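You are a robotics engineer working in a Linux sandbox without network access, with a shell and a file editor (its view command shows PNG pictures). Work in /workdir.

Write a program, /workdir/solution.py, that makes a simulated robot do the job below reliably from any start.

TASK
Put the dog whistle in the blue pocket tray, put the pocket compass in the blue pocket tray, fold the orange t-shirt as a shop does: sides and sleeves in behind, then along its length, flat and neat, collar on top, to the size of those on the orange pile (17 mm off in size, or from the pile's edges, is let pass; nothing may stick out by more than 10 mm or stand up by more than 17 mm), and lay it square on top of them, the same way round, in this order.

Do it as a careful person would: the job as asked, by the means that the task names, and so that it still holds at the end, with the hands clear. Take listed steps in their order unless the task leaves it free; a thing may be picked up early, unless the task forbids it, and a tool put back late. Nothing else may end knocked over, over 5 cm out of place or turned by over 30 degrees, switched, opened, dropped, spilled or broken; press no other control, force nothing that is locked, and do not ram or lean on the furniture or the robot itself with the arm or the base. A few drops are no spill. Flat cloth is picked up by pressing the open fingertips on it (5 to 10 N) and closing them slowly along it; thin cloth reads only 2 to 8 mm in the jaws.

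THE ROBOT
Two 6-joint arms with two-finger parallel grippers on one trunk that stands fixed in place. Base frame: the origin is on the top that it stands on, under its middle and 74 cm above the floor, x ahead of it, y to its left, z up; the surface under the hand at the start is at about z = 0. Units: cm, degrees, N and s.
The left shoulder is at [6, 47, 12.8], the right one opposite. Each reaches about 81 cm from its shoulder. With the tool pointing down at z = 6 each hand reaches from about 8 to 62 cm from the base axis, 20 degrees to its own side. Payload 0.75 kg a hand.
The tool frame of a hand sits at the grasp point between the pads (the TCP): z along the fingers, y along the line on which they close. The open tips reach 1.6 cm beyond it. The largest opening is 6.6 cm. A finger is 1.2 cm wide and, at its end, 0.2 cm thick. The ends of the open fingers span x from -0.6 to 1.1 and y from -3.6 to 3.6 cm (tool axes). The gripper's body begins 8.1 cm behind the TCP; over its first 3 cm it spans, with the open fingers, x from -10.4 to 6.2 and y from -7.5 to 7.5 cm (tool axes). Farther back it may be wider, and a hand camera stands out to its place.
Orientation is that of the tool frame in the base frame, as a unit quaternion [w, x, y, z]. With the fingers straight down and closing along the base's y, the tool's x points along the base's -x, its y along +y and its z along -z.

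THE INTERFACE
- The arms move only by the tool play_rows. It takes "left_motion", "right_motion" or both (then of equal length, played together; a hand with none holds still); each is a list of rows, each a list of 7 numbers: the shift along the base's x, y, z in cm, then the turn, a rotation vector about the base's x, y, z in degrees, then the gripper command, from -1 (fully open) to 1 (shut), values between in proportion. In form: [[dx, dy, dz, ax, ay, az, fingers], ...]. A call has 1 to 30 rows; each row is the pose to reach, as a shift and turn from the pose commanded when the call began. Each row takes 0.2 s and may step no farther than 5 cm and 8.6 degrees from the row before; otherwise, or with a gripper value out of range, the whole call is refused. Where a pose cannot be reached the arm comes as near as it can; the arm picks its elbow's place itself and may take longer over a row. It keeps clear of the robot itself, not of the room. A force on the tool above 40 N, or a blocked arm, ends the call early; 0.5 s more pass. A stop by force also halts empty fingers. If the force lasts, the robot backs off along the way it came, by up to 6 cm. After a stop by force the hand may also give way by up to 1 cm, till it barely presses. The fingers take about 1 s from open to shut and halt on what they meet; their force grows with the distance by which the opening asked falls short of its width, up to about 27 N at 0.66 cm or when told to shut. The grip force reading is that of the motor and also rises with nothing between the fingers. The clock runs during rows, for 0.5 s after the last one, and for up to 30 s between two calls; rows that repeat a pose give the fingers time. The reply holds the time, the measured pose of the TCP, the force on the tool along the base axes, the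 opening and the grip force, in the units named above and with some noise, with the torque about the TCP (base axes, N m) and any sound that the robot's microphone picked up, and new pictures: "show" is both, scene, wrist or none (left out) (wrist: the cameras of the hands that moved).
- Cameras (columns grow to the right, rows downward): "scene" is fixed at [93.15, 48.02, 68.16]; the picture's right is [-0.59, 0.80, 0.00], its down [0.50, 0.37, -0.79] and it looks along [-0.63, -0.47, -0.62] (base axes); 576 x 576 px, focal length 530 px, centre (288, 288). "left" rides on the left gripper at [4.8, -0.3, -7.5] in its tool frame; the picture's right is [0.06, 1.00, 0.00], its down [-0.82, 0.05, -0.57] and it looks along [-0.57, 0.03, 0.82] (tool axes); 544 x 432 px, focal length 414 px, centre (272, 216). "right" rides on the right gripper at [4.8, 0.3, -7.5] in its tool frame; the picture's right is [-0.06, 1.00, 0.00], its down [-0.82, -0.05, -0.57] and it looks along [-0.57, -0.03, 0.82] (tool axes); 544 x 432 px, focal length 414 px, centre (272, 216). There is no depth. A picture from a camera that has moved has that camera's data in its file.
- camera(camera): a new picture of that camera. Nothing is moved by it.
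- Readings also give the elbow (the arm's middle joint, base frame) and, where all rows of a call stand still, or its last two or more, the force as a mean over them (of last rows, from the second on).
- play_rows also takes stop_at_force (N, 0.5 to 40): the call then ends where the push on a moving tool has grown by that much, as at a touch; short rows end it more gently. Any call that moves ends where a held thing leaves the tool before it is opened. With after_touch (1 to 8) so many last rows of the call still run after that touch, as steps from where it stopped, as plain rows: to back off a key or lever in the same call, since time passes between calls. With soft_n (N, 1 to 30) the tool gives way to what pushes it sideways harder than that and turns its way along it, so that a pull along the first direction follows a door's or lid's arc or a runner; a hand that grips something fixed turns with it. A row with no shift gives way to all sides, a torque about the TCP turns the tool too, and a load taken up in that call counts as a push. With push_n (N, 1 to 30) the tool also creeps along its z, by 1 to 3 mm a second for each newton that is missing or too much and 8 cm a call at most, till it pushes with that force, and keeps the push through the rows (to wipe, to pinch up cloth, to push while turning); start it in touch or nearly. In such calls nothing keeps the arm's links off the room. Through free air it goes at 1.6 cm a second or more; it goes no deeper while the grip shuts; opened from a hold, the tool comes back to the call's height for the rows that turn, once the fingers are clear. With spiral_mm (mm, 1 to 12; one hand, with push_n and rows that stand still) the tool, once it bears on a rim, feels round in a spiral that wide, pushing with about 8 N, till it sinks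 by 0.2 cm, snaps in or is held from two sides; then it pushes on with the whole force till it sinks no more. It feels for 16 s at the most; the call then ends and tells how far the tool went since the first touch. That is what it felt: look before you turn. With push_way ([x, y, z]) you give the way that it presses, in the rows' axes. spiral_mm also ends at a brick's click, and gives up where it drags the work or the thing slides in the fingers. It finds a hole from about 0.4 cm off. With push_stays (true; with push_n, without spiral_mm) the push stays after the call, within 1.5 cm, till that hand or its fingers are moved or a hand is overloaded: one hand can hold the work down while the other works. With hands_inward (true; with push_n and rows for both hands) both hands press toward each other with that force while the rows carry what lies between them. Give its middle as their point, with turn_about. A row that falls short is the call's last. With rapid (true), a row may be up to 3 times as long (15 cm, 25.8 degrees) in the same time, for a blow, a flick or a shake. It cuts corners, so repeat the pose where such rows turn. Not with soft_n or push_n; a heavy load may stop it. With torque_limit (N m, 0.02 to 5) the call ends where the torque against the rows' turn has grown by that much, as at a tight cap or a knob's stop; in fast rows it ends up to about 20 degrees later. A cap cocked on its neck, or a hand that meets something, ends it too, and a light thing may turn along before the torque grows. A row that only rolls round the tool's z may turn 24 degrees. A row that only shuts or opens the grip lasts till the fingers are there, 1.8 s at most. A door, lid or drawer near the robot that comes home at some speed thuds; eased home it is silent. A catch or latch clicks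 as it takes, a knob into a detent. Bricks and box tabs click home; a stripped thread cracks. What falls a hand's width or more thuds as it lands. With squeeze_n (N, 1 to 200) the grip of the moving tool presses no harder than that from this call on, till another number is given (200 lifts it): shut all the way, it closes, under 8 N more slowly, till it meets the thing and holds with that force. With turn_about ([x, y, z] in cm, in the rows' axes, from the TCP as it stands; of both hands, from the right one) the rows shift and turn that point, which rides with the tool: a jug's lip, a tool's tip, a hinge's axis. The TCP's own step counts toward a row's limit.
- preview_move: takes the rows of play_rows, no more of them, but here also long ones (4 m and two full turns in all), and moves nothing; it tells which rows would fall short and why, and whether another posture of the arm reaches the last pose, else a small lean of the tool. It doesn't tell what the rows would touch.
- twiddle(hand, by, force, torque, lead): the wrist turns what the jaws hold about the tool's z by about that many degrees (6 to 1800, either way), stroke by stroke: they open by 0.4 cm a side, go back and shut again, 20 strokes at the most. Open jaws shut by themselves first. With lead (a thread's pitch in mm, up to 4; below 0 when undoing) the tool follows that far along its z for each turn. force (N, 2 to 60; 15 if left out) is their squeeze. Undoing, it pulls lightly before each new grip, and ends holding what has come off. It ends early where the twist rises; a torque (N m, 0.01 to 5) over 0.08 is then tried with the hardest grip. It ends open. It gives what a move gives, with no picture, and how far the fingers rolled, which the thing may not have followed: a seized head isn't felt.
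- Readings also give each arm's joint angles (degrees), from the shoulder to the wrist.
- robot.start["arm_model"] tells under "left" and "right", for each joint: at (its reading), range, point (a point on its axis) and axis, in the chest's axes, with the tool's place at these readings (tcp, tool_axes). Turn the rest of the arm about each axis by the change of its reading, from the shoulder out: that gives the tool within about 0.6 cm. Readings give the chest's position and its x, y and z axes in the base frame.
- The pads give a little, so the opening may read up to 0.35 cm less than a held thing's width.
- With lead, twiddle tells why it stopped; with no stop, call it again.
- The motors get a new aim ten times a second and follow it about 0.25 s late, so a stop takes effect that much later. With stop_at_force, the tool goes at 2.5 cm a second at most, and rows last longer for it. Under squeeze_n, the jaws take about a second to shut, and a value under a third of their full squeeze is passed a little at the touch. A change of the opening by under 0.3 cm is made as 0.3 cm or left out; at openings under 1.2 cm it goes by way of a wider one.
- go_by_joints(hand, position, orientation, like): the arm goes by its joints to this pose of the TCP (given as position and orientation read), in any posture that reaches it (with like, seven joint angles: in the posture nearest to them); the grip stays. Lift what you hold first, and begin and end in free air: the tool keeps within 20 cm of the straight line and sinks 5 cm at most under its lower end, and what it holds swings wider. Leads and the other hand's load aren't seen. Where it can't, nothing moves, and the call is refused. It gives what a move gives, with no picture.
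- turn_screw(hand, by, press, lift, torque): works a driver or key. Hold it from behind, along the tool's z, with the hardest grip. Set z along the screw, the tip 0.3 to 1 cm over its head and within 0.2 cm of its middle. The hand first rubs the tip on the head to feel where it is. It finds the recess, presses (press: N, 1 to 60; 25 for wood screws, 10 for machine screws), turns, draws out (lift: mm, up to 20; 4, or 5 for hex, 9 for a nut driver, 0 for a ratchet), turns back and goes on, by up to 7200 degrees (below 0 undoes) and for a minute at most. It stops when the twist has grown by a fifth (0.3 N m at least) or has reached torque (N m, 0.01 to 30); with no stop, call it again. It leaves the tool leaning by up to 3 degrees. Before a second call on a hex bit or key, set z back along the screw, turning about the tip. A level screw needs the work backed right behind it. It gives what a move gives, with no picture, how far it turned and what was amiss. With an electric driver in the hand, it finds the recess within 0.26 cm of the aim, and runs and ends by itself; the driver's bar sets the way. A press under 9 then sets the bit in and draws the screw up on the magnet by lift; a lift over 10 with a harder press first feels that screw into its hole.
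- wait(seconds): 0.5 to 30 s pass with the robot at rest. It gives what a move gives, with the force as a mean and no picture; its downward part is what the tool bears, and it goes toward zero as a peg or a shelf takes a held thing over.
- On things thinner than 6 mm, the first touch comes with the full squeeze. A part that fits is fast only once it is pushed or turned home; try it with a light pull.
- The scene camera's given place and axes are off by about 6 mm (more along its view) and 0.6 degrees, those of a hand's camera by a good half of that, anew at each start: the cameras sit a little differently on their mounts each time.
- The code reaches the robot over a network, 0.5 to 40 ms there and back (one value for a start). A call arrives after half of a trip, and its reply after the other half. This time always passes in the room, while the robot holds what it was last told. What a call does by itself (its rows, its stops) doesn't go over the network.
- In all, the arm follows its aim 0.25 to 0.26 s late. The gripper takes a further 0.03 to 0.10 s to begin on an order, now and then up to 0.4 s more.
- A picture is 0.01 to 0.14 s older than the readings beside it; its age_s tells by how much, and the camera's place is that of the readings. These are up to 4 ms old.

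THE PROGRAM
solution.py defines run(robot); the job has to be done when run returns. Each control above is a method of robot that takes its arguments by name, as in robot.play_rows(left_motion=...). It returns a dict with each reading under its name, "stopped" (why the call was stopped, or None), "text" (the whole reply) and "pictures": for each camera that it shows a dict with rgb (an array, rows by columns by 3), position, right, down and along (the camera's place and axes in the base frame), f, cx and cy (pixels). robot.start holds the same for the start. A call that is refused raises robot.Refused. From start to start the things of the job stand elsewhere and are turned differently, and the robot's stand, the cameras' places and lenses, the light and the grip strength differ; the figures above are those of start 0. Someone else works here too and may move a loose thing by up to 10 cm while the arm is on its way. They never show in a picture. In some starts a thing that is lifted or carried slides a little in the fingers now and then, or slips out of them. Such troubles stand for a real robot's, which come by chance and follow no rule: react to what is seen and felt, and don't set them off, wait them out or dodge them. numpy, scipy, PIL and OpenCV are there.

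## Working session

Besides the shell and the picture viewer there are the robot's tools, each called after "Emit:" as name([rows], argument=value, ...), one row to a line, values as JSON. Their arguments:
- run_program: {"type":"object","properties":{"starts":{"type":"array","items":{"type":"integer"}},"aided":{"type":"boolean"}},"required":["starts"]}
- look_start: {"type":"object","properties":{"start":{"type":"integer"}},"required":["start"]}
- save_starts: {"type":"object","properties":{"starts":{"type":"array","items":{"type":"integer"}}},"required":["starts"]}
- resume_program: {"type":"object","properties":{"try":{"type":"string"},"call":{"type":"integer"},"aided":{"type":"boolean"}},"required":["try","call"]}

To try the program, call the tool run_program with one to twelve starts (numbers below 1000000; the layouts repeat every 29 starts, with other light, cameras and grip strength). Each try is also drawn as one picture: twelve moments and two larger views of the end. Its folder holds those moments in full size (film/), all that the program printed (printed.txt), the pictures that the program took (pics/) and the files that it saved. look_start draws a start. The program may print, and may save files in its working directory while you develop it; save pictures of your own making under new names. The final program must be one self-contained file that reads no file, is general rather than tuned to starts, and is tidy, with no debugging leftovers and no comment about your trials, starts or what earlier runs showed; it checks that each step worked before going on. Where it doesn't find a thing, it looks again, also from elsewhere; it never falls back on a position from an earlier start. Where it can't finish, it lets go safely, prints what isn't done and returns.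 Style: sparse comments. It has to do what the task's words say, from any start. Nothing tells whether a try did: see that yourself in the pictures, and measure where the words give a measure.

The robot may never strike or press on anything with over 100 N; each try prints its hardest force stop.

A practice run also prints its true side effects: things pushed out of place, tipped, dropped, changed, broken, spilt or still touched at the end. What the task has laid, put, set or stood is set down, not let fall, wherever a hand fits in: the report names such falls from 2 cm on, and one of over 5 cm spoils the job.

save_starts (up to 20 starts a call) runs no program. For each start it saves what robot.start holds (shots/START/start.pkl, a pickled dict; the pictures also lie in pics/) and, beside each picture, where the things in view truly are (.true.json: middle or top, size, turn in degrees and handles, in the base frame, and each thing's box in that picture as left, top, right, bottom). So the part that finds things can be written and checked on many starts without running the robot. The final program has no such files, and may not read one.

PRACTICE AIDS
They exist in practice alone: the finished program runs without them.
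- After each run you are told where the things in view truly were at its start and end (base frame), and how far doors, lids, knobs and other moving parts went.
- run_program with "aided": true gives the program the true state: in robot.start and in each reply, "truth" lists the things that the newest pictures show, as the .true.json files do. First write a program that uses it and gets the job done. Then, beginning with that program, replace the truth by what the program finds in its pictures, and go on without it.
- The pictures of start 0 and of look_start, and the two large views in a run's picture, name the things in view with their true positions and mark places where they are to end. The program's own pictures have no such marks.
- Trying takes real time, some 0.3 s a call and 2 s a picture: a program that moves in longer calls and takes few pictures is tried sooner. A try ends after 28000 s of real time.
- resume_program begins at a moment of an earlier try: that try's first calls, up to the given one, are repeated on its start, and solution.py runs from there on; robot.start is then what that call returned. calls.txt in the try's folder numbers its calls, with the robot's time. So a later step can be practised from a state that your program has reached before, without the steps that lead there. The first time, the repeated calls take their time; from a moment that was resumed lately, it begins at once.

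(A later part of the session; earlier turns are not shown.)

```bash
cd /workdir; cat dev/shirt.py dev/cloth.py
```

```text
# Half the flat shirt as (across, down from the collar's tips), from the neck round to the middle of the hem.
HALF = np.array([(0, 1.3), (3, 1.0), (5.4, 0), (14, 4.9), (25.2, 12.5), (19.5, 20.4), (16, 19.1), (15.75, 43), (0, 43)])
CUFF, HEM = HALF[4], HALF[7]
PILE = vec(22.9, 18.9)
PILE_TOP = 4.2


def resampled(polygon, step=0.5):
    """Evenly spaced points on a closed line, with their outward normals and the corner each lies past."""
    ring = np.vstack([polygon, polygon[:1]])
    run = np.r_[0, np.cumsum(np.linalg.norm(np.diff(ring, axis=0), axis=1))]
    at_run = np.arange(0, run[-1], step)
    points = np.stack([np.interp(at_run, run, ring[:, k]) for k in range(2)], 1)
    way = np.roll(points, -2, 0) - np.roll(points, 2, 0)
    way *= np.sign(cv2.contourArea(np.float32(points), True)) / (np.linalg.norm(way, axis=1, keepdims=True) + 1e-9)
    return points, way[:, ::-1] * (1, -1), np.searchsorted(run, at_run, "right") - 1


WHOLE = resampled(np.vstack([HALF, HALF[-2:0:-1] * (-1, 1)]))[:2]


def silhouette(shot, box, height):
    """The pixels that an upright box covers, with a margin."""
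    ring = replace(box, size=box.size + 1.6).ring()
    mask = np.zeros(shot.grey.shape, np.uint8)
    if box.size.all():
        pixels = np.vstack([shot.cam.pixel(ring, z) for z in (0, height)])
        cv2.fillConvexPoly(mask, cv2.convexHull(np.int32(np.clip(pixels, -5000, 5000))), 1)
    return mask > 0


class Sheet:
    """The loose shirt as it lies: its cells, and the points and normals of its outline where that is in view."""

    def __init__(self, shots, pile, front, z=0.4):
        points, normals = [np.zeros((0, 2))], [np.zeros((0, 2))]
        votes = seen = ink = 0
        for shot in shots:
            cloth, hidden = shot.cloth(), shot.hidden() | silhouette(shot, pile, PILE_TOP)
            votes, seen = votes + shot.cam.plan(cloth & ~hidden, z), seen + shot.cam.plan(~hidden, z)
            ink = np.maximum(ink, shot.cam.plan(shot.printed() & grown(cloth, -4) & ~hidden, z))
            for ring in cv2.findContours(cloth.astype(np.uint8), cv2.RETR_EXTERNAL, cv2.CHAIN_APPROX_NONE)[0]:
                if len(ring) > 40:
                    ring = ring[:, 0]
                    p, n, source = resampled(shot.cam.ground(ndimage.gaussian_filter1d(ring.astype(float), 1.5, 0, mode="wrap"), z))
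                    keep = ~grown(hidden, 3)[ring[source, 1], ring[source, 0]] & (np.abs(p) < (front - 0.5, 70)).all(1)
                    points.append(p[keep])
                    normals.append(n[keep])
        self.points, self.normals, self.ink, self.front = np.vstack(points), np.vstack(normals), GRID[ink > 0.5], front
        found = pieces((votes > 0.55 * np.maximum(seen, 1)) & (GRID[..., 0] < front + 2), 300)
        self.cells = sum((cells for cells in found if cells.sum() > 0.15 * found[0].sum()), np.zeros(GRID.shape[:2], bool))
        unseen = (seen < 0.5) & (GRID[..., 0] < front) & (pile.outside(GRID) > 2)
        self.gaps = np.vstack([GRID[grown(self.cells, 3) & unseen], vec(-99, 0)])
        self.area = self.cells.sum() * CELL ** 2

    def outline(self, scale):
        """Points round the cloth, with the arms that reach `scale` cm along the outline from each and its normals."""
        ring = max(cv2.findContours(self.cells.T.astype(np.uint8), cv2.RETR_EXTERNAL, cv2.CHAIN_APPROX_NONE)[0], key=len)
        points, normals, _ = resampled(CORNER + CELL * ndimage.gaussian_filter1d(ring[:, 0].astype(float), 1.5, 0, mode="wrap"))
        return points, [np.roll(points, k * int(2 * scale), 0) - points for k in (1, -1)], normals

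    def corners(self):
        """The outline's corners, each as its tip, the way into the cloth and its angle."""
        points, (a, b), normals = self.outline(3.5)
        opening = np.degrees(np.arccos(np.clip((a * b).sum(1) / (np.linalg.norm(a, axis=1) * np.linalg.norm(b, axis=1) + 1e-9), -1, 1)))
        opening[((a + b) * normals).sum(1) > 0] = 180
        sharp = np.flatnonzero((opening == ndimage.minimum_filter1d(opening, 11, mode="wrap")) & (opening < 130))
        return [(points[k], unit(a[k] + b[k]), opening[k]) for k in sharp if np.linalg.norm(self.gaps - points[k], axis=1).min() > 1.5]

    def corner(self, near, inward, within):
        """The corner that best fits a place and a way into the cloth, if there is one."""
        fitting = [c for c in self.corners() if norm(c[0] - near) < within and c[1] @ inward > 0.3]
        return min(fitting, key=lambda c: norm(c[0] - near) / within + c[2] / 120 - c[1] @ inward, default=None)

    def lobes(self):
        """What sticks out between two notches of the outline, the narrowest first: its tip and the way into it."""
        points, (a, b), normals = self.outline(2)
        hollow = ((a + b) * normals).sum(1)
        notches = np.flatnonzero((hollow == ndimage.maximum_filter1d(hollow, 9, mode="wrap")) & (hollow > 0.85))
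        found = []
        for first, last in zip(notches, np.roll(notches, -1)):
            arc = np.roll(points, -first, 0)[:(last - first - 1) % len(points) + 2]
            height = np.abs((arc - arc[0]) @ left_of(unit(arc[-1] - arc[0])))
            if height.max() > 1.5:
                tip = arc[height.argmax()]
                found.append((len(arc), tip, unit((arc[0] + arc[-1]) / 2 - tip)))
        return [f[1:] for f in sorted(found, key=lambda f: f[0])]


@dataclass(frozen=True)
class Lie:
    """Where the flat pattern lies: the middle between the collar's tips, and the heading down the shirt."""
    top: np.ndarray
    turn: float

    def axes(self):
        return np.array([along(self.turn - 90), along(self.turn)])

    def place(self, uv):
        return self.top + np.asarray(uv) @ self.axes()

    def local(self, points):
        return (points - self.top) @ self.axes().T

    def paired(self, sheet, within, pattern=WHOLE):
        tree = cKDTree(np.c_[self.local(sheet.points), 1.5 * within * sheet.normals @ self.axes().T])
        distance, index = tree.query(np.c_[pattern[0], 1.5 * within * pattern[1]])
        return distance < within + 0.2, index

    def refined(self, sheet, pattern=WHOLE):
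        lie = self
        for within in (2.5, 2.0, 1.5, 1.0, 1.0, 0.7):
            hit, index = lie.paired(sheet, within, pattern)
            arm, normal = pattern[0][hit] @ lie.axes(), pattern[1][hit] @ lie.axes()
            slope = np.c_[normal, np.radians(arm[:, 0] * normal[:, 1] - arm[:, 1] * normal[:, 0])]
            off = ((sheet.points[index[hit]] - lie.top - arm) * normal).sum(1)
            step = np.linalg.solve(slope.T @ slope + 0.5 * np.eye(3), slope.T @ off)
            lie = Lie(lie.top + step[:2], lie.turn + step[2])
        return lie


def best_lie(sheet, pattern=WHOLE):
    """The place of the pattern that explains most of the outline."""
    guesses = []
    for turn in range(0, 360, 5):
        axes = Lie(vec(0, 0), turn).axes()
        i, j = np.nonzero(sheet.normals[::2] @ (pattern[1][::2] @ axes).T > 0.96)
        votes = blur(np.histogram2d(*(sheet.points[::2][i] - pattern[0][::2][j] @ axes).T, 160, [(-50, 110), (-60, 100)])[0], 0.8)
        guesses.append((votes.max(), turn, np.unravel_index(votes.argmax(), votes.shape) + vec(-49.5, -59.5)))
    lies = [Lie(top, turn).refined(sheet, pattern) for _, turn, top in sorted(guesses, key=lambda g: -g[0])[:14]]
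    return max(lies, key=lambda lie: matched(lie, sheet, pattern))


def part(near, radius):
    keep = np.linalg.norm(WHOLE[0] - near, axis=1) < radius
    return WHOLE[0][keep], WHOLE[1][keep]


def matched(lie, sheet, pattern=WHOLE, within=0.8, least=0.6):
    """The share of the pattern's outline, as far as it is on the table, that is found in the pictures."""
    on_table = lie.place(pattern[0])[:, 0] < sheet.front - 1
    return float((lie.paired(sheet, within, pattern)[0] & on_table).sum() / max(on_table.sum(), least * len(on_table)))


TIPS = 1.6


@dataclass(frozen=True)
class Grip:
    """A pinch at the cloth's edge: one fingertip stands `depth` inside the edge, the other on the table."""
    edge: np.ndarray
    inward: np.ndarray
    depth: float = 2.8
    skew: float = 60.0
    z: float = 0.0

    def held(self):
        return self.edge + self.depth * self.inward

    def closing(self, pose):
        """The way along which the fingers close, pointing into the cloth."""
        way = left_of(along(pose.yaw))
        return way * np.sign(way @ self.inward)

    def askew(self, pose, way):
        return wrap(heading(self.closing(pose)) - heading(way), 180)


def tips_of(pose):
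    return pose.p + TIPS * pose.axes()[:, 2]


def posed(tips, yaw, lean, gap=0.0):
    pose = Pose(tips, yaw, vec(*lean), gap)
    return pose.to(tips - TIPS * pose.axes()[:, 2])


def clear_of_each_other(choices):
    """From each hand's (cost, pose, shift) the cheapest poses that leave room between the arms, or None."""
    ranked = [sorted(found, key=lambda f: f[0])[:50] for found in choices.values()]
    for choice in sorted(product(*ranked), key=lambda c: sum(f[0] for f in c)):
        poses = {h: f[1] for h, f in zip(choices, choice)}
        if len(poses) == 1 or (room(poses) > 2 and room({h: q.to(q.p + shift) for h, (_, q, shift) in zip(choices, choice)}) > 1.5
                               and room({h: above(h, q, 9) for h, q in poses.items()}) > 2):
            return poses
    return None


def in_the_way(pose, obstacles):
    """How much nearer than it should the hand comes to things on the table, given as boxes with their heights."""
    fingers = [(x, side * (pose.gap / 2 + out), z) for side in (1, -1) for x, out, z in ((0, 0.3, 1.6), (-1, 1.6, -2), (1, 1.6, -2), (0, 3, -5))]
    points = pose.p + np.vstack([fingers, BODY]) @ pose.axes().T
    return max((np.minimum(height + 1 - points[:, 2], 0.7 - box.outside(points[:, :2])).max() for box, height in obstacles), default=0)


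def effort(arms, hand, pose, shift):
    """Zero where the hand can easily go from the pose by `shift`."""
    for q in (pose, pose.to(pose.p + shift)):
        if strain(hand, q) > 2:
            return np.inf
    return max(0, *(max(strain(hand, q), 3 * in_the_way(q, arms.obstacles.values())) for q in (pose, pose.to(pose.p + shift))))


def pinch_choices(arms, hand, grip, then, flip):
    b, gap = bearing(hand, grip.edge), grip.depth + 1.0
    for skew, half_turn in product(np.arange(-grip.skew, grip.skew + 1, 10), (90, 270)):
        closing = along(heading(grip.inward) + skew)
        yaw = b + wrap(heading(closing) + half_turn - b)
        askew = 0 if flip is None else wrap(heading(closing) - heading(flip), 180)
        awkward = (skew / (25 if flip is None else 50)) ** 2 + (askew / 35) ** 2 + 0.004 * abs(yaw - b)
        awkward += 0.2 * max(0, abs(yaw - b) - 135, abs(yaw + then - 2 * askew - b) - 135)
        for lean in range(-30, 49, 6) if abs(askew) < 62 or grip.skew < 20 else ():
            pose = posed(at(grip.held() - gap / 2 * closing, grip.z + 0.01 * abs(lean)), yaw, lean * along(yaw), gap)
            cost = effort(arms, hand, pose, at(gap / 2 * closing, 0))
            if cost <= 2:
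                yield cost + awkward + (lean / 25) ** 2, pose, at(gap / 2 * closing, 0)


def pinch_poses(arms, grips, then=0.0, flip=None, goals=None):
    """Poses with both fingertips on the table, from which the cloth can be turned by `then` and flipped along `flip`."""
    swings = {h: wrap(bearing(h, goals[h]) - bearing(h, g.edge)) if goals else 0 for h, g in grips.items()}
    return clear_of_each_other({h: list(pinch_choices(arms, h, g, then - swings[h], flip)) for h, g in grips.items()})


def come_down(arms, poses):
    idle = [h for h in HANDS if h not in poses and arms.aim[h].gap > 0]
    arms.go(raised(arms, [*poses, *idle], 14), parked(*idle, *(h for h in poses if len(poses) > 1 and arms.aim[h].p[2] > 33)) or {},
            {h: above(h, q, 9) for h, q in poses.items()}, {**{h: q.up(2.8) for h, q in poses.items()}, "pace": 3.5})
    arms.settle(poses, 0.35, (1, 1, 0))


def pinch(arms, grips, poses):
    """Presses the open fingertips down and closes the outer one up to the one that stands on the cloth."""
    if poses is None:
        raise Mishap("the cloth is out of reach")
    come_down(arms, poses)
    shut = {h: q.to(q.p + at(0.4 * q.gap * grips[h].closing(q), 0)).but(gap=0) for h, q in poses.items()}
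    arms.move({h: q.up(0.1) for h, q in poses.items()}, {**poses, "rows": 3}, {h: poses[h].blend(q, 0.3).but(gap=0) for h, q in shut.items()},
              {**shut, "rows": 2}, shut, push_n=6, push_way=[0, 0, -1])
    check_hold(arms, poses)


def check_hold(arms, hands):
    if min(arms.gap(h) for h in hands) < 0.05:
        raise Mishap("a hand has no cloth in it")


def tipped(hand, tips, yaw, lean=(0.0, 0.0), gap=0.0):
    """The pose that has the fingertips at a point; the hand leans as far as it must to keep clear and to reach."""
    pose = posed(tips, yaw, lean, gap)
    for k, post in enumerate((vec(0, 0), SHOULDER[hand][:2])):
        for _ in range(16):
            if cramp(hand, pose)[k] > 0:
                pose = posed(tips, yaw, pose.lean + 3 * unit(post - tips[:2]), gap)
    return posed(tips, yaw, eased(hand, pose).lean, gap)


def guided(arms, tracks, turns=None, leans=None, lead=0):
    """Legs that take the fingertips along their tracks; past the first `lead` points the hands turn and take on the leans."""
    def pose(hand, tips, t):
        now = arms.aim[hand]
        return tipped(hand, tips, now.yaw + t * (turns or {}).get(hand, 0), (1 - t) * now.lean + t * (leans or {}).get(hand, vec(0, 0)))
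    count = len(next(iter(tracks.values())))
    return [roomy({h: pose(h, track[i], max(0, i + 1 - lead) / (count - lead)) for h, track in tracks.items()}) for i in range(count)]


def roomy(poses):
    """Leans two hands away from each other about their fingertips till there is room between them."""
    for _ in range(12):
        if len(poses) < 2 or room(poses) > 2:
            break
        poses = {h: posed(tips_of(q), q.yaw, q.lean + 3 * unit((poses[other(h)].p - q.p)[:2]), q.gap) for h, q in poses.items()}
    return poses


def abreast(middles, across, span):
    """Tracks for both hands, `span` apart on either side of a middle track."""
    across = np.broadcast_to(across, (len(middles), 2))
    return {h: [p + at(side * span / 2 * a, 0) for p, a in zip(middles, across)] for h, side in zip(HANDS, (1, -1))}


def release_choices(arms, hand, tips, yaw, inward, most):
    for tilt, side in product(range(most, -31, -10), range(-48, 49, 6)):
        pose = posed(tips, yaw, tilt * inward + side * left_of(inward))
        cost = effort(arms, hand, pose, at(-2 * inward, 0.5))
        if cost <= 2:
            yield cost + (most - tilt) / 12 + (side / 25) ** 2, pose, at(-2 * inward, 0.5)


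def release_poses(arms, ends, yaws, inwards, most=35):
    """Poses that point the fingers toward the cloth as far as can be, so that what they hold falls flat."""
    return clear_of_each_other({h: list(release_choices(arms, h, ends[h], yaws[h], inwards[h], most)) for h in ends})


def let_go(arms, ways, stroke=2.5, gap=1.8):
    """Opens each hand a little while it strokes on along its way, and lifts it."""
    def leg(on, up):
        return {h: tipped(h, tips_of(arms.aim[h]) + at(on * way, up), arms.aim[h].yaw, arms.aim[h].lean, gap) for h, way in ways.items()}
    arms.move(leg(0, 0), {**leg(stroke, 0.6), "rows": 2}, leg(stroke, 9), strict=False)


def hoist(arms, middle, across, span, leans=None, twists=None):
    """Lifts the cloth between the hands till it hangs below `middle`, with the line between them along `across`."""
    left, right = (tips_of(arms.aim[h]) for h in HANDS)
    start, turn = (left + right) / 2, wrap(heading(across) - heading(left - right))
    steps = np.linspace(0, 1, 6)[1:]
    middles = [at(start + t * (middle - start), start[2] + t ** 0.7 * (middle - start)[2]) for t in steps]
    widths = [(1 - t) * norm(left - right) / span + t for t in steps]
    tracks = abreast(middles, [w * along(heading(left - right) + t * turn) for t, w in zip(steps, widths)], span)
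    arms.move(*guided(arms, tracks, {h: turn + (twists or {}).get(h, 0) for h in HANDS}, leans), pace=4.4)
    check_hold(arms, HANDS)


ARC = ((1, 1), (0.83, 0.9), (0.64, 0.75), (0.42, 0.55), (0.22, 0.35), (0.08, 0.16), (0, 0))


def sweep(end, way, height, travel):
    """Points of a track that comes down to `end` from `height` above it and `travel` before it."""
    return [end + at(-back * travel * way, up * height) for back, up in ARC]


def give_up_hold(arms, spot=(28, 16)):
    """Lowers whatever cloth is held to a free spot and lets it go."""
    held = [h for h in HANDS if arms.aim[h].gap == 0 and arms.gap(h) > 0.05 and arms.aim[h].p[2] > 6]
    for h in HANDS:
        if h not in held:
            gap = max(4, arms.aim[h].gap)
            arms.move({h: arms.aim[h].but(gap=gap), "rows": 2}, {h: raised(arms, [h], 14)[h].but(gap=gap)}, strict=False)
            arms.go(parked(h), strict=False)
    if held:
        tips = {h: tips_of(arms.aim[h]) for h in held}
        shift = spot - np.mean(list(tips.values()), 0)[:2]
        arms.move(*guided(arms, {h: [at(p[:2] + shift, z) for z in (p[2], 2.5)] for h, p in tips.items()}), strict=False)
        let_go(arms, {h: vec(0, 0) for h in held})
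```

```bash
cd /workdir; cat dev/flat.py dev/fold.py
```

```text
PATIENCE = 1500


@dataclass(frozen=True)
class Site:
    pile: Box
    tray: Box
    front: float

    def left_of_things(self):
        """The least y at which cloth lies clear of the pile and the tray."""
        return max(box.ring()[:, 1].max() for box in (self.pile, self.tray))

    def bench(self):
        """Where the shirt lies while it is folded."""
        return Lie(vec(np.clip(self.front - 2, 54.5, 56.3), 1.5), 180)

    def spread(self):
        """The place nearest to the bench where the whole shirt lies clear of the pile and the tray."""
        lies = [Lie(self.bench().top + (0, y), 180) for y in np.arange(0, 14, 0.5)]
        return next((lie for lie in lies if min(box.outside(lie.place(WHOLE[0])).min() for box in (self.pile, self.tray)) > 2), lies[-1])


def look_over(arms, site, centre, distance=64, z=0.4):
    """The loose shirt, seen from above by both hands and again wherever a finger or the picture's edge cuts it off."""
    shots = []
    for hand in ("left", "right", "left", "right"):
        hand = hand if centre[1] < 20 else "left"
        arms.go(raised(arms, HANDS, 12), {**parked(other(hand)), hand: view_pose(hand, centre, distance, arms.aim[hand])}, strict=False)
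        shots.append(arms.look(hand))
        sheet = Sheet(shots, site.pile, site.front, z)
        if sheet.area < 100:
            centre, distance = vec(32, 55 - 25 * len(shots)), 64
        elif len(sheet.gaps) > 1:
            centre, distance = np.median(sheet.gaps, 0), min(distance, 50)
        elif len(shots) > 1 or centre[1] >= 20:
            break
    if sheet.area < 100:
        raise Unfinished("the t-shirt is not to be seen")
    return sheet


def lay_crosswise(arms, site, span):
    """Hangs the shirt up between the hands and lays it down trailing, toward the trunk."""
    right = vec(np.clip(site.front - 31.5, 16.5, 19), max(site.left_of_things() + 4, -13))
    clear = SHOULDER["left"][0] + np.sqrt(max(0, 19 ** 2 - (SHOULDER["left"][1] - right[1] - span - 1.5) ** 2))
    across = unit(vec(max(0, min(clear, site.front - 30) - right[0]), span))
    track = sweep(at(right + span / 2 * across, 1), vec(-1, 0), 35, 36)
    hoist(arms, track[0], vec(0, 1), span)
    acrosses = [unit(vec(0, 1) + t * (across - (0, 1))) for t in np.linspace(0, 1, len(track))]
    arms.move(*guided(arms, abreast(track[1:], acrosses[1:], span)), pace=4.4)
    check_hold(arms, HANDS)
    let_go(arms, {"left": vec(0, 1), "right": vec(0, -1)})


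def take(arms, grips, then=0.0, flip=None):
    poses = pinch_poses(arms, grips, then, flip)
    pinch(arms, grips, poses)
    return poses


def shake_out(arms, site, grip):
    """Trails the shirt from one end, takes the far tip as well and lays it down stretched between the two."""
    take(arms, {"left": grip})
    goal = vec(min(34, site.front - 20), 52, 2.5)
    track = sweep(goal, vec(0, 1), 51, 56)
    start = tips_of(arms.aim["left"])
    arms.move(*guided(arms, {"left": [at(0.7 * start + 0.3 * track[0], 30), *track]}), pace=4.4)
    bundle = Sheet([survey(arms, "right", vec(goal[0], 14), 56)], site.pile, site.front)
    check_hold(arms, ["left"])
    tips = bundle.corners() if bundle.area > 50 else []
    if not tips:
        raise Mishap("the far tip is not to be seen")
    tip, inward, _ = max(tips, key=lambda c: norm(c[0] - goal[:2]) + 0.35 * c[0][0] - c[2] / 25)
    take(arms, {"right": Grip(tip, inward)})
    lay_crosswise(arms, site, min(45, norm(tip - goal[:2]) + 4))


def fetch(arms, sheet):
    """The right hand brings cloth that the left one can't reach to the middle of the table."""
    points, _, normals = sheet.outline(1)
    for k in np.argsort(np.linalg.norm(points - (36, -10), axis=1))[::8]:
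        grips = {"right": Grip(points[k], -normals[k])}
        if pinch_poses(arms, grips):
            take(arms, grips)
            arms.move(raised(arms, ["right"], 35))
            return give_up_hold(arms)
    raise Unfinished("the t-shirt is out of reach")


def hem_of(sheet, lie, side):
    across, down = lie.axes() * [[side], [1]]
    return sheet.corner(lie.place(HEM * (side, 1)), -unit(across + down), 6)


def flat_hem(sheet):
    """The pattern's place and the hem's two corners, if the lower body lies flat."""
    pattern, found = part(vec(0, HEM[1]), 19), [(0.73, None)]
    for a, b in permutations(sheet.corners(), 2):
        down = left_of(unit(a[0] - b[0]))
        if 26 < norm(a[0] - b[0]) < 35 and (a[1] + b[1]) @ down < 0:
            lie = Lie((a[0] + b[0]) / 2 - HEM[1] * down, heading(down)).refined(sheet, pattern)
            found.append((matched(lie, sheet, pattern, 1.1, 0.4), (lie, a, b)))
    return max(found, key=lambda f: f[0])[1]


def free_shoulders(sheet):
    """The pattern's place and the two cuffs, if the outline runs from one to the other by way of the collar."""
    points, corners = sheet.outline(1)[0], [c for c in sheet.corners() if c[2] < 115]
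    for a, b in zip(corners, corners[1:] + corners[:1]):
        first, last = (np.linalg.norm(points - c[0], axis=1).argmin() for c in (a, b))
        arc, down = np.roll(points, -first, 0)[:(last - first) % len(points) + 1], left_of(unit(a[0] - b[0]))
        bulge = max((arc - a[0]) @ down, key=abs)
        if sheet.area > 600 and 42 < norm(a[0] - b[0]) < 50.5 and 47 < len(arc) / 2 < 60 and 6.5 < abs(bulge) < 15:
            lie = Lie((a[0] + b[0]) / 2 + bulge * down, heading(-bulge * down))
            return (lie, a, b) if bulge < 0 else (lie, b, a)
    return None


def face_up(sheet, lie):
    return (np.abs(lie.local(sheet.ink) - (0, 17)) < (9, 11)).all(1).sum() * CELL ** 2 > 6


def turn_needed(grips):
    return wrap(90 - heading(grips["left"].edge - grips["right"].edge))


def two_handed(arms, corners):
    """Grips for two corners, the left hand taking the one that lies nearer to it; None if they are out of reach."""
    corners = sorted(corners, key=lambda c: norm(c[0] - SHOULDER["left"][:2]) - norm(c[0] - SHOULDER["right"][:2]))
    grips = {h: Grip(*c[:2]) for h, c in zip(HANDS, corners)}
    return grips if pinch_poses(arms, grips, turn_needed(grips)) else None


def wrong_way_up(sheet, lie):
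    """True if the shirt would end face up when laid down from the hands that are nearest."""
    return face_up(sheet, lie) and abs(wrap(lie.turn)) > 100


def lay_by_cuffs(arms, site, grips):
    take(arms, grips, turn_needed(grips))
    lay_crosswise(arms, site, 45)


def lay_by_hem(arms, goal, grips):
    """Lifts the shirt by its hem and lays it down with the hem by the trunk."""
    line = grips["left"].held() - grips["right"].held()
    poses = take(arms, grips, turn_needed(grips), left_of(line))
    twists = {h: -grips[h].askew(q, left_of(line)) for h, q in poses.items()}
    end, span = at(goal.place((0, 41.7)), 0.8), norm(line) + 1.2
    hoist(arms, end + (43.5, 0, 45.2), vec(0, 1), span, twists=twists)
    tracks = abreast([end + (43.5, 0, 41.7), *sweep(end, vec(-1, 0), 37.5, 42)], vec(0, 1), span)
    inwards = {h: along(twists[h]) for h in HANDS}
    ends = release_poses(arms, {h: t[-1] for h, t in tracks.items()}, {h: arms.aim[h].yaw + twists[h] for h in HANDS}, inwards)
    arms.move(*guided(arms, tracks, twists, ends and {h: q.lean for h, q in ends.items()}), pace=4.8)
    check_hold(arms, HANDS)
    let_go(arms, {h: -way for h, way in inwards.items()}, 2.0)


def as_spread(sheet, site):
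    """The shirt's place, if it lies flat and face down with its hem by the trunk."""
    lie = best_lie(sheet)
    across = lie.local(GRID[sheet.cells])[:, 0]
    good = abs(wrap(lie.turn - 180)) < 15 and matched(lie, sheet) > 0.6 and min(-across.min(), across.max()) > 17
    return lie if good and not face_up(sheet, lie) and hem_of(sheet, lie, 1) and hem_of(sheet, lie, -1) else None


def cuffs_in_view(sheet):
    """Corners of sleeves that lie flat; first the one by which the left hand brings the shirt face down."""
    lie = best_lie(sheet)
    sides = (-1, 1) if face_up(sheet, lie) else (1, -1)
    cuffs = [sheet.corner(lie.place(CUFF * (side, 1)), -side * lie.axes()[0], 8) for side in sides]
    return [c for c in cuffs if c] if matched(lie, sheet) > 0.4 and sheet.area > 700 else []


def left_grips(arms, ends):
    return [grip for grip in (Grip(*end[:2], 3.2) for end in ends) if pinch_poses(arms, {"left": grip})]


def loose_ends(arms, sheet):
    """Grips by which the left hand can take the shirt up, the most promising first."""
    likely = sheet.lobes() if sheet.area < 420 else cuffs_in_view(sheet)
    return left_grips(arms, likely + sorted(sheet.corners(), key=lambda c: -c[0][1]))


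def next_lay(arms, site, sheet, done):
    """The name of the step that brings the shirt nearest to lying spread, and that step with its arguments."""
    hem, shoulders = flat_hem(sheet), free_shoulders(sheet)
    if hem and done[-3:] != ["hem"] * 3 and (grips := two_handed(arms, hem[1:])):
        if not wrong_way_up(sheet, hem[0]):
            return "hem", lay_by_hem, site.spread(), grips
        if grips["right"].edge[1] < -6:
            return "hem", lay_by_hem, Lie(vec(site.bench().top[0], 14), 180), grips
    elif shoulders and done[-2:] != ["cuffs"] * 2:
        if not wrong_way_up(sheet, shoulders[0]) and (grips := two_handed(arms, shoulders[1:])):
            return "cuffs", lay_by_cuffs, site, grips
    if ends := loose_ends(arms, sheet):
        return "shake", shake_out, site, ends[len(done) % len(ends) if done[-3:] == ["shake"] * 3 else 0]
    return "fetch", fetch, sheet


def flatten(arms, site, sheet):
    """Lays the shirt down anew till it is spread out for folding."""
    done = []
    while arms.clock() < PATIENCE:
        name, step, *arguments = next_lay(arms, site, sheet, done)
        done.append(name)
        try:
            step(arms, *arguments)
        except Mishap:
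            give_up_hold(arms)
        sheet = look_over(arms, site, vec(32, 10))
        if lie := as_spread(sheet, site):
            return sheet, lie
    raise Unfinished("the t-shirt could not be spread out")


WIDTH = 16.8
LENGTH = 44.3
SHORT = 1.0
HALF_FOLDED = resampled(np.vstack([HALF, [(-WIDTH / 2, 43), (-WIDTH / 2, 2), (-5.4, 0), (-3, 1)]]))[:2]


def page_turn(start, end, rise=0.7, count=8):
    """A track over a fold line, low enough not to lift what stays on the table."""
    height = rise * norm((end - start)[:2]) / 2 + 0.6
    return [start + (end - start) * (1 - np.cos(a)) / 2 + height * np.sin(a) * UP for a in np.linspace(0, np.pi, count + 1)[1:]]


def mirrored(v, normal):
    return v - 2 * (v @ normal) * normal


def rotated(v, by):
    return norm(v) * along(heading(v) + by)


def turn_over(arms, grips, way, tracks, turn=0.0, lead=0, tilt=35, gap=1.8, stroke=2.0):
    """Pinches the cloth and takes it along the tracks, so that it is flipped along `way` and turned by `turn`."""
    ends = {h: track[-1] for h, track in tracks.items()}
    poses = pinch_poses(arms, grips, turn, way, ends)
    if not poses:
        raise Mishap("the cloth is out of reach")
    turns = {h: turn - 2 * grips[h].askew(q, way) for h, q in poses.items()}
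    inwards = {h: rotated(mirrored(grips[h].closing(q), way), turn) for h, q in poses.items()}
    final = release_poses(arms, ends, {h: q.yaw + turns[h] for h, q in poses.items()}, inwards, tilt)
    if not final:
        raise Mishap("the cloth's new place is out of reach")
    pinch(arms, grips, poses)
    legs = guided(arms, tracks, turns, {h: q.lean for h, q in final.items()}, lead)
    for stage in filter(None, (legs[:lead], legs[lead:])):
        arms.move(*stage, pace=3.2)
        arms.settle(poses, 0.4, (1, 1, 0))
        check_hold(arms, poses)
    let_go(arms, {h: -inward for h, inward in inwards.items()}, stroke, gap)


def side_grips(sheet, lie, side):
    """Grips for the sleeve's outer corner and the hem's corner on one side."""
    across, down = lie.axes() * [[side], [1]]
    sleeve = [c for c in sheet.corners() if (c[0] - lie.top) @ down < 26 and (c[0] - lie.top) @ across > 16]
    points = sheet.outline(1)[0]
    points = points[(points - lie.top) @ down < 26]
    cuff = max(sleeve, key=lambda c: c[0] @ (across - 0.3 * down), default=(points[(points @ across).argmax()], -across))
    hem = hem_of(sheet, lie, side)
    if hem is None:
        raise Mishap("the side does not lie flat")
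    own = HANDS[int(across[1] < 0)]
    return {own: Grip(*cuff[:2]), other(own): Grip(hem[0], -unit(across + down))}


def side_track(lie, held, line):
    u, v = held
    return page_turn(at(lie.place(held), 0.3), at(lie.place((2 * line - u, v)), 1.0))


def fold_right(arms, site, sheet, lie):
    """Draws the shirt to the bench by its right side, and folds that side over the back."""
    grips = side_grips(sheet, lie, -1)
    goal = Lie(vec(lie.top[0], site.bench().top[1]), 180)
    pull = lie.place((0, 38))[1] - goal.top[1] > 1.5
    tracks = {}
    for h, line in (("right", -WIDTH / 2 - 0.5), ("left", -WIDTH / 2 - 0.4)):
        held = lie.local(grips[h].held())
        tracks[h] = side_track(goal if pull else lie, held, line)
        if pull:
            start, end = grips[h].held(), goal.place(held + (1.3, 0))
            tracks[h] = [at(0.7 * start + 0.3 * end, 5), at(end, 5.5), *(at(p, max(p[2], 4.5 - i)) for i, p in enumerate(tracks[h][1:]))]
    turn_over(arms, grips, lie.axes()[0], tracks, wrap(180 - lie.turn) * pull, 2 * pull)


def right_edge(sheet, lie):
    """How far the cloth reaches to the right of the shirt's middle, at the chest and at the hem."""
    u, v = lie.local(GRID[sheet.cells]).T
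    return [np.percentile(np.append(u[np.abs(v - down) < 3], 0), 0.3) for down in (12, 38)]


def as_half(sheet, site):
    """The shirt's place, if its right side is well folded."""
    lie = best_lie(sheet, HALF_FOLDED)
    widest = lie.local(GRID[sheet.cells])[:, 0].min()
    good = abs(wrap(lie.turn - 180)) < 15 and matched(lie, sheet, HALF_FOLDED) > 0.6 and widest > -WIDTH / 2 - 2
    return lie if good and max(right_edge(sheet, lie)) < -WIDTH / 2 + 1.8 else None


def fold_left(arms, site, sheet, lie):
    grips = side_grips(sheet, lie, 1)
    lines = dict(zip(HANDS, np.add(right_edge(sheet, lie), (WIDTH + 0.3, WIDTH + 1.0))))
    turn_over(arms, grips, -lie.axes()[0], {h: side_track(lie, lie.local(g.held()), lines[h]) for h, g in grips.items()})


def reach_of(sheet, box, aside=None, ahead=None):
    """The least and greatest extent of the cloth along the box at `aside`, or across it at `ahead`."""
    local = box.local(GRID[sheet.cells])
    k, place = (1, aside) if ahead is None else (0, ahead)
    run = local[np.abs(local[:, k] - place) < 1, 1 - k]
    return np.percentile(run, (0.5, 99.5)) if len(run) else vec(0, 0)


def as_oblong(sheet, length, widths):
    """The box along the middle of the cloth's collar end and pointing away from it, if the cloth fills it and is of this size."""
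    box = box_round(GRID[sheet.cells])
    box = Box(box.centre, box.axis if abs(box.axis[0]) > 0.7 else left_of(box.axis), box.size).toward(vec(-1, 0))
    far = box.local(GRID[sheet.cells])[:, 0].min()
    hanging = box.point(far, 0)[0] > sheet.front - 2.5
    stations = far + np.linspace(3 if hanging else 4, 11 if hanging else 19, 8)
    slope, offset = np.polyfit(stations, [reach_of(sheet, box, ahead=a).mean() for a in stations], 1)
    box = Box(box.point(0, offset), rotated(box.axis, angle(slope, 1)), box.size)
    local = box.local(GRID[sheet.cells])
    near, width = reach_of(sheet, box, 0)[1], max(np.ptp(reach_of(sheet, box, ahead=a)) for a in np.arange(far + 1, -far))
    seen = near - local[:, 0].min()
    whole = max(seen, length) if hanging else seen
    good = sheet.area > 0.84 * seen * width and whole < seen + 12 and abs(whole - length) < 2.6 and widths[0] < width < widths[1]
    return Box(box.point(near - whole / 2, 0), box.axis, vec(whole, width)) if good else None


def as_strip(sheet, site):
    return as_oblong(sheet, LENGTH, (15.8, 19.2))


def as_packet(sheet, site):
    return as_oblong(sheet, (LENGTH + SHORT) / 2 - 1, (16.4, 19.8))


def end_grips(sheet, box, inset, depth=3.0):
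    """Grips near both corners of the end that the box points to."""
    grips = {}
    for h, edge, side in zip(HANDS, reach_of(sheet, box, ahead=box.size[0] / 2 - 5), (1, -1)):
        aside = edge + inset * side
        grips[h] = Grip(box.point(reach_of(sheet, box, aside)[1], aside), -box.axis, depth, 10)
    return grips


def fold_length(arms, site, sheet, strip):
    """Folds the hem up to the shoulders."""
    grips = end_grips(sheet, strip, 2.4)
    held = {h: strip.local(g.held()) for h, g in grips.items()}
    half = (held["right"][1] - held["left"][1]) / 2 + 0.2
    tracks = {h: page_turn(at(grips[h].held(), 0.3), at(strip.point(SHORT - held[h][0], side * half), 2.0)) for h, side in zip(HANDS, (-1, 1))}
    turn_over(arms, grips, -strip.axis, tracks)


def fold_shirt(arms, site, sheet):
    """Folds the shirt on the table, and begins anew where a fold has come out badly."""
    folds, shapes = (fold_right, fold_left, fold_length), (as_spread, as_half, as_strip, as_packet)
    views = (64, 0.4, 22), (56, 1.0, 22), (46, 1.5, 12)
    while True:
        sheet, shape = flatten(arms, site, sheet)
        stage = tries = 0
        while shape and tries < 3:
            try:
                folds[stage](arms, site, sheet, shape)
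            except Mishap:
                give_up_hold(arms)
            distance, z, down = views[stage]
            sheet = look_over(arms, site, site.bench().place((0, down)), distance, z)
            if shape := shapes[stage + 1](sheet, site):
                stage, tries = stage + 1, 0
                if stage == len(folds):
                    return sheet, shape
            else:
                shape, tries = shapes[stage](sheet, site), tries + 1
```

```bash
cd /workdir; cat dev/pile.py dev/job.py dev/exp.py dev/dev.py
```

```text
FOLDED_HALF = np.array([(0, -10), (3, -10.3), (5.3, -11.3), (8.9, -9.2), (8.6, 9.3), (7.3, 10.6)])
FOLDED = resampled(np.vstack([FOLDED_HALF, FOLDED_HALF[:0:-1] * (-1, 1)]))[:2]
LET_PASS = 1.7
NOWHERE = Box(vec(-99, 0), vec(1, 0), vec(0, 0))


def fitted_pile(shots, guess, z=3.4):
    sheet = Sheet(shots, NOWHERE, 99, z)
    if not len(sheet.points):
        return None
    lie = max((Lie(guess.centre + shift, heading(guess.axis)).refined(sheet, FOLDED) for shift in product((-3, 0, 3), repeat=2)),
              key=lambda lie: matched(lie, sheet, FOLDED))
    return Box(lie.top, along(lie.turn), PILE) if matched(lie, sheet, FOLDED) > 0.6 else None


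def pile_in(shots, near):
    """The pile nearest to a place, pointing from the collars past the print to the fold."""
    cells = min(pieces(orange_cells(shots, 3.4), 4000), key=lambda c: norm(middle(c) - near), default=None)
    if cells is None:
        return None
    box = box_round(GRID[cells])
    ink = (shots[-1].cam.plan(shots[-1].printed(), PILE_TOP) > 0.5) & (box.outside(GRID) < -3)
    if cells.sum() * CELL ** 2 < 0.8 * box.size.prod() or ink.sum() * CELL ** 2 < 6:
        return None
    return fitted_pile(shots, box.toward(middle(ink) - box.centre))


def find_pile(arms, shots):
    found = pieces(orange_cells([s for s in shots if s.cam.p[2] > 35], 3.4), 1500)
    found.sort(key=lambda cells: -cells.sum() / box_round(GRID[cells]).size.prod())
    for spot in (*map(middle, found[:2]), vec(28, -30), vec(28, -48), vec(12, -28), vec(44, -30)):
        if pile := pile_in([survey(arms, "right", spot, 50)], spot):
            return pile
    raise Unfinished("the pile of folded shirts is not to be seen")


def see_pile(arms, guess):
    """The pile's place, from a look straight down on it."""
    shots = []
    for distance in (44, 54, 64):
        shots.append(survey(arms, "right", guess.centre, distance))
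        if pile := fitted_pile(shots, guess) or pile_in(shots[-1:], guess.centre):
            return pile
    return find_pile(arms, shots)


def between(a, b, t):
    return Box(a.centre + t * (b.centre - a.centre), rotated(a.axis, t * wrap(heading(b.axis) - heading(a.axis))), a.size)


def clearance(box, others):
    posts = [box.outside(p) - r for p, r in ((vec(0, 0), 5), (SHOULDER["right"][:2], 10))]
    return min(*posts, *(min(o.outside(box.ring()).min(), box.outside(o.ring()).min()) for o in others))


def route(start, goal, others):
    """Places for the pile to pass on its way, so that it keeps clear of the other things."""
    def stops(changes):
        direct = [between(start, goal, t) for t in (0.25, 0.6)]
        return [start, *(Box(b.centre + c[:2], rotated(b.axis, 3 * c[2]), b.size) for b, c in zip(direct, changes.reshape(2, 3))), goal]

    def cost(changes):
        boxes = stops(changes)
        passed = [between(a, b, t) for a, b in zip(boxes, boxes[1:]) for t in (0.2, 0.4, 0.6, 0.8, 1)]
        return 0.02 * changes @ changes + sum(max(0, 2 - clearance(box, others)) ** 2 for box in passed)

    return stops(optimize.minimize(cost, np.zeros(6), method="Powell", options={"xtol": 0.1, "ftol": 0.02}).x)


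def slide_pile(arms, pile, goal, others, top=PILE_TOP):
    """Presses the open fingertips on the pile and steers it over the table."""
    stops = route(pile, goal, others)
    yaws = heading(pile.axis) + np.unwrap([heading(b.axis) - heading(pile.axis) for b in stops], period=360)

    def poses_for(roll, lean):
        return [posed(at(box.centre, top), yaw + roll, lean * along(yaw + roll), OPEN) for box, yaw in zip(stops, yaws)]

    def cost(choice):
        return abs(choice[0]) / 30 + abs(choice[1]) + 5 * max(0, *(strain("right", q) for q in poses_for(*choice)))

    legs = [{"right": q} for q in poses_for(*min(product((0, 90, -90), range(-24, 49, 4)), key=cost))]
    come_down(arms, legs[0])
    arms.move({"right": legs[0]["right"].up(0.1)}, {**legs[0], "rows": 4}, *({**leg, "pace": 1.8} for leg in legs[1:]), legs[-1],
              push_n=5, push_way=[0, 0, -1])
    arms.go(raised(arms, ["right"], 18))


def bring_pile(arms, pile, goal, others):
    """Slides the pile till it stands at the goal; gives its place."""
    for _ in range(3):
        if norm(pile.centre - goal.centre) < 1.5 and abs(wrap(heading(pile.axis) - heading(goal.axis))) < 6:
            break
        slide_pile(arms, pile, goal, others)
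        pile = see_pile(arms, goal)
    return pile


def lay_on_pile(arms, sheet, packet, pile):
    """Lifts the packet by its fold and lays it on the pile with its other face up."""
    grips = end_grips(sheet, packet, 2.2)
    held = {h: packet.local(g.held()) for h, g in grips.items()}
    ahead, aside = np.mean(list(held.values()), 0)
    span, hang = abs(held["left"][1] - held["right"][1]) + 1.0, packet.size[0] / 2 + ahead + 0.5
    start = at(packet.point(ahead, aside), 0.3)
    rise = [start + at(-0.9 * (1 - np.cos(a)) * hang * packet.axis, np.sin(a) * hang) for a in np.radians((20, 45, 75))]
    lay = sweep(at(pile.point(8.3, 0), PILE_TOP + 1.6), pile.axis, hang + 1.5, hang + 2)
    turn = wrap(heading(pile.axis) - heading(-packet.axis))
    middles = [*rise, at(0.5 * (rise[-1] + lay[0]), lay[0][2] + 1), *lay]
    acrosses = [rotated(left_of(-packet.axis), turn * min(1, i / 4)) for i in range(len(middles))]
    turn_over(arms, grips, -packet.axis, abreast(middles, acrosses, span), turn, 5, 45, 3.0, 2.5)


def top_view(arms, pile):
    """The cloth on and round the pile, and whether the print shows on top."""
    arms.go(raised(arms, HANDS, 18), parked("left"), strict=False)
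    shot = survey(arms, "right", pile.point(4, 0), 56)
    cells = [c for c in pieces(orange_cells([shot], PILE_TOP + 1), 200) if pile.outside(GRID[c]).min() < 8]
    ink = (shot.cam.plan(shot.printed(), PILE_TOP + 2) > 0.5) & (pile.outside(GRID) < -3)
    return GRID[sum(cells, np.zeros(GRID.shape[:2], bool))], ink.sum() * CELL ** 2 > 6


def misfit(arms, pile):
    """By how much the cloth is larger than the pile or reaches beyond it; without limit if the print doesn't show."""
    points, printed = top_view(arms, pile)
    return max(pile.outside(points).max(), *(np.ptp(pile.local(points), axis=0) - PILE)) if printed and len(points) else np.inf


def pat_down(arms, pile):
    """Presses the open fingertips on the shirt along its sides and its fold."""
    legs, yaws = [], [arms.aim["right"].yaw + wrap(heading(pile.axis) + turn - arms.aim["right"].yaw, 180) for turn in (90, 0)]
    for spot in ((-2, 6.5), (5.5, 6.5), (1, 1.5), (5.5, -6.5), (-2, -6.5)):
        poses = [posed(at(pile.point(*spot), PILE_TOP + 1), yaw, lean * along(yaw), OPEN) for yaw in yaws for lean in sorted(range(-30, 49, 6), key=abs)]
        if pose := next((q for q in poses if max(strain("right", q), strain("right", q.up(5))) <= 0), None):
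            legs += [{"right": q, "rows": rows} for q, rows in ((pose.up(4.5), 2), (pose.up(4.5), 1), (pose, 2), (pose, 2), (pose.up(4.5), 1), (pose.up(4.5), 1))]
    if legs:
        arms.go(raised(arms, ["right"], 18), {"right": above("right", legs[0]["right"], 5)}, {"right": legs[0]["right"], "pace": 3})
        arms.settle(["right"], 0.4)
        arms.move(*legs[1:], strict=False)


def take_off(arms, site):
    """Moves the shirt from on or beside the pile to the left of the table."""
    for _ in range(3):
        sheet = Sheet([survey(arms, "left", site.pile.point(8, 6), 64)], site.pile, site.front)
        grips = loose_ends(arms, sheet) if sheet.area > 50 else []
        try:
            take(arms, {"left": (*grips, Grip(site.pile.point(9, 3), -site.pile.axis, 4.0, z=PILE_TOP))[0]})
            arms.move(raised(arms, ["left"], 48))
            check_hold(arms, ["left"])
            return give_up_hold(arms, (32, 36))
        except Mishap:
            give_up_hold(arms, (32, 36))


def turned_toward(box, way, most):
    return replace(box, axis=rotated(box.axis, np.clip(wrap(heading(way) - heading(box.axis)), -most, most)))


def fit_on_pile(arms, site, sheet, packet):
    """Lays the packet on the pile that stands before it; gives the misfit."""
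    for _ in range(3):
        try:
            lay_on_pile(arms, sheet, packet, site.pile)
            return misfit(arms, site.pile)
        except Mishap:
            give_up_hold(arms, (32, 30))
        sheet = look_over(arms, site, packet.centre, 46, 1.5)
        if not (packet := as_packet(sheet, site)):
            break
    return np.inf


def take_home(arms, site, pile):
    """Slides the pile back with the shirt on it. It is hardly turned, as that would twist the shirt."""
    for _ in range(3):
        goal = turned_toward(replace(pile, centre=site.pile.centre), site.pile.axis, 8)
        goal = min((replace(goal, centre=goal.centre + shift) for shift in product((0, -1, 1, -2, 2), repeat=2)),
                   key=lambda box: 0.3 * norm(box.centre - goal.centre) + max(0, 1.5 - clearance(box, [site.tray])))
        slide_pile(arms, pile, replace(goal, centre=goal.centre + unit(goal.centre - pile.centre)), [site.tray], PILE_TOP + 1.4)
        points = top_view(arms, goal)[0]
        pile = replace(goal, centre=points.mean(0)) if len(points) else see_pile(arms, goal)
        if norm(pile.centre - site.pile.centre) < 3.3:
            return pile
    raise Unfinished("the pile could not be put back in its place")


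def stack_shirt(arms, site, sheet, packet):
    """Brings the pile up to the packet, lays that on top and slides the pile back. Gives the misfit, or None to begin anew."""
    arms.go(parked("left"))
    site = replace(site, pile=see_pile(arms, site.pile))
    goal = Box(packet.point(packet.size[0] / 2 + 14, 0), -packet.axis, PILE)
    goal = replace(goal, axis=turned_toward(site.pile, goal.axis, 19).axis)
    near = replace(site, pile=bring_pile(arms, site.pile, goal, [site.tray, packet]))
    del arms.obstacles["pile"]
    off = fit_on_pile(arms, near, sheet, packet)
    if off < (LET_PASS if arms.clock() < PATIENCE - 400 else 4):
        pat_down(arms, take_home(arms, site, near.pile))
        return off
    take_off(arms, near)
    bring_pile(arms, see_pile(arms, near.pile), site.pile, [site.tray])
    arms.obstacles["pile"] = site.pile, PILE_TOP
    return None


def do_job(arms, todo):
    shots = first_look(arms)
    table, pile = Table(shots), find_pile(arms, shots)
    guesses = {kind: agreed(shots, kind, table) for kind in ("tray", "whistle", "compass")}
    guesses = {kind: None if cells is None else middle(cells) for kind, cells in guesses.items()}
    tray = see_tray(arms, guesses["tray"], table)[1]
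    for kind, end in (("whistle", -1), ("compass", 1)):
        tray = stow(arms, kind, end, guesses[kind], tray, table, pile)
        todo.pop(0)
    site = Site(pile, tray, table.edge)
    arms.obstacles = {"pile": (pile, PILE_TOP), "tray": (tray, TRAY_TOP)}
    heap = Sheet([shot for shot in shots if shot.cam.p[2] > 35], pile, site.front)
    centre = middle(heap.cells) if heap.area > 50 else vec(32, 25)
    while (off := stack_shirt(arms, site, *fold_shirt(arms, site, look_over(arms, site, centre, 46)))) is None:
        centre = vec(32, 32)
    if off >= LET_PASS:
        raise Unfinished(f"the t-shirt lies on the pile, but {10 * off:.0f} mm off its edges")
    todo.pop(0)


def run(robot):
    arms = Arms(robot)
    todo = ["putting the whistle in the tray", "putting the compass in the tray", "folding the t-shirt and laying it square on the pile"]
    try:
        do_job(arms, todo)
    except (Unfinished, Mishap) as trouble:
        print(f"Stopped: {trouble}.")
    try:
        give_up_hold(arms)
    except Mishap as trouble:
        print(f"The hands could not be parked: {trouble}.")
    if todo:
        print(f"Not done: {'; '.join(todo)}.")


PATIENCE = 1000


def stereo(A, name, centre):
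    tag(name)
    A.go(raised(A, HANDS, 16), parked('left'))
    for dy in (-8, 8):
        A.go({'right': view_pose('right', centre + (0, dy), 53, A.aim['right'])}, strict=False); A.look('right')
    log('* stereo', name)
    true_shirt(A, None)


_misfit, _pat = misfit, pat_down


def misfit(A, pile):
    r = _misfit(A, pile)
    stereo(A, 'piled', pile.centre)
    return r


def pat_down(A, pile):
    true_shirt(A, None)
    _pat(A, pile)
    stereo(A, 'back', pile.centre)


import os, time, pickle, re, traceback
LOG = open("log.txt", "w") if os.path.exists("printed.txt") else None
START = int(re.findall(r"start(\d+)", os.getcwd())[-1]) if "start" in os.getcwd() else -1
T0 = time.time()
np.set_printoptions(precision=1, suppress=True, legacy='1.25')
_move, _settle, _look = Arms.move, Arms.settle, Arms.look
NSHOT, TAG, ARMS = [0], [""], []


def log(*a):
    print(*a, file=LOG, flush=True)


def tag(t):
    TAG[0] = t


def state(A, hands, what):
    L = A.last
    log(f" t={L['clock']} r={time.time()-T0:.0f} {what} " + " | ".join(
        f"{h[0]} p={A.read(h).p} e={A.read(h).p - A.aim[h].p} tr={A.trim[h]} F={vec(*L[h + '_force']).round()} w={A.gap(h)}" for h in hands))
    if L["stopped"]: log("   STOP", L["stopped"][:200])
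    for l in L["text"].split("\n"):
        if "out of reach" in l or "sound" in l: log("   ", l[:220])


def move(self, *legs, **options):
    try:
        _move(self, *legs, **options)
    finally:
        state(self, [h for h in HANDS if any(h in l for l in legs)], "push" if "push_n" in options else "move")


def settle(self, hands, *a, **k):
    t = self.last["clock"]
    _settle(self, hands, *a, **k)
    if self.last["clock"] != t: state(self, hands, "settle")


class Spy:
    def __init__(self, robot):
        self._r = robot

    def __getattr__(self, k):
        return getattr(self._r, k)

    def camera(self, camera):
        self.reply = self._r.camera(camera=camera)
        return self.reply


def look(self, name):
    shot = _look(self, name)
    r = {**self.last, **self.robot.reply}
    self.truth = r.get("truth")
    pickle.dump(dict(cam=name, state={k: v for k, v in r.items() if k not in ("pictures", "arm_model", "truth")}, pic=r["pictures"][name],
                     truth=self.truth, tag=TAG[0], errors=self.cal.errors), open(f"shot{NSHOT[0]:03d}.pkl", "wb"))
    pickle.dump({k: getattr(self, k) for k in ("way", "trim", "sent")} | dict(errors=self.cal.errors, aim={h: vars(q) for h, q in self.aim.items()}), open(f"arms{NSHOT[0]:03d}.pkl", "wb"))
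    log(f"   shot {NSHOT[0]} {name} {TAG[0]} t={r['clock']}")
    NSHOT[0] += 1
    return shot


Arms.move, Arms.settle, Arms.look = move, settle, look


def brief(v):
    if isinstance(v, Sheet): return f"Sheet(area {v.area:.0f} ink {len(v.ink)/16:.0f})"
    if isinstance(v, Box): return f"Box({v.centre} {heading(v.axis):.0f} {v.size})"
    if isinstance(v, Lie): return f"Lie({v.top} {v.turn:.0f})"
    if isinstance(v, Grip): return f"Grip({v.edge})"
    if isinstance(v, Site): return ""
    if isinstance(v, (tuple, list)): return "(" + " ".join(map(brief, v[:4])) + ")"
    if isinstance(v, dict): return "{" + " ".join(map(brief, v.values())) + "}"
    if isinstance(v, np.ndarray): return str(v) if v.size < 5 else ""
    if isinstance(v, float): return f"{v:.1f}"
    return str(v) if isinstance(v, (str, int, bool, type(None))) else ""


COUNT = {}


def traced(name, label=None, after=None):
    f = globals()[name]

    def g(*a, **k):
        if label:
            COUNT[label] = COUNT.get(label, 0) + 1
            tag(f"{label}{COUNT[label]}")
        t = ARMS[0].last["clock"] if ARMS else 0
        try:
            r = f(*a, **k)
        except (Mishap, Unfinished) as e:
            log(f"* t={t} {name}", *filter(None, map(brief, a)), "FAILED", e)
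            raise
        log(f"* t={t} {name}", *filter(None, map(brief, a)), "->", brief(r))
        if after: after(r, *a)
        return r
    globals()[name] = g


def true_shirt(A, cam="scene"):
    if cam: A.look(cam)
    for t in A.truth or []:
        if t["name"] == "orange t-shirt": log("   shirt", {k: t.get(k) for k in ("centre", "size", "yaw", "own_corners", "neck", "lies_open", "top_z")})
        if t["name"].startswith("folded"): log("   pile", t["centre"], t["yaw"])


def after_look(sheet, A, *a):
    lie = best_lie(sheet)
    log("*    lie", brief(lie), "match %.2f" % matched(lie, sheet), "hem %.2f" % matched(lie, sheet, part(vec(0, 43), 20)), brief(box_round(GRID[sheet.cells])))
    if A.truth: true_shirt(A, None)


for name, label in dict(first_look="cal", find_pile="findpile", stow="stow", shake_out="shake", lay_by_cuffs="cuffs", lay_by_hem="hem", fetch="fetch",
                        fold_right="right", fold_left="left", fold_length="length", bring_pile="bring", lay_on_pile="lay", take_off="off").items():
    traced(name, label)
for name in "see_tray pick_up set_down bring_nearer in_tray as_spread as_half as_strip as_packet right_edge see_pile slide_pile misfit take_home pat_down give_up_hold".split():
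    traced(name)
traced("look_over", None, after_look)
_run, _init = run, Arms.__init__


def init(self, robot):
    _init(self, robot)
    ARMS[:] = [self]


Arms.__init__ = init


def run(robot):
    try:
        _run(Spy(robot))
    except Exception:
        log(traceback.format_exc())
        print("EXC", traceback.format_exc().splitlines()[-1][:100])
```

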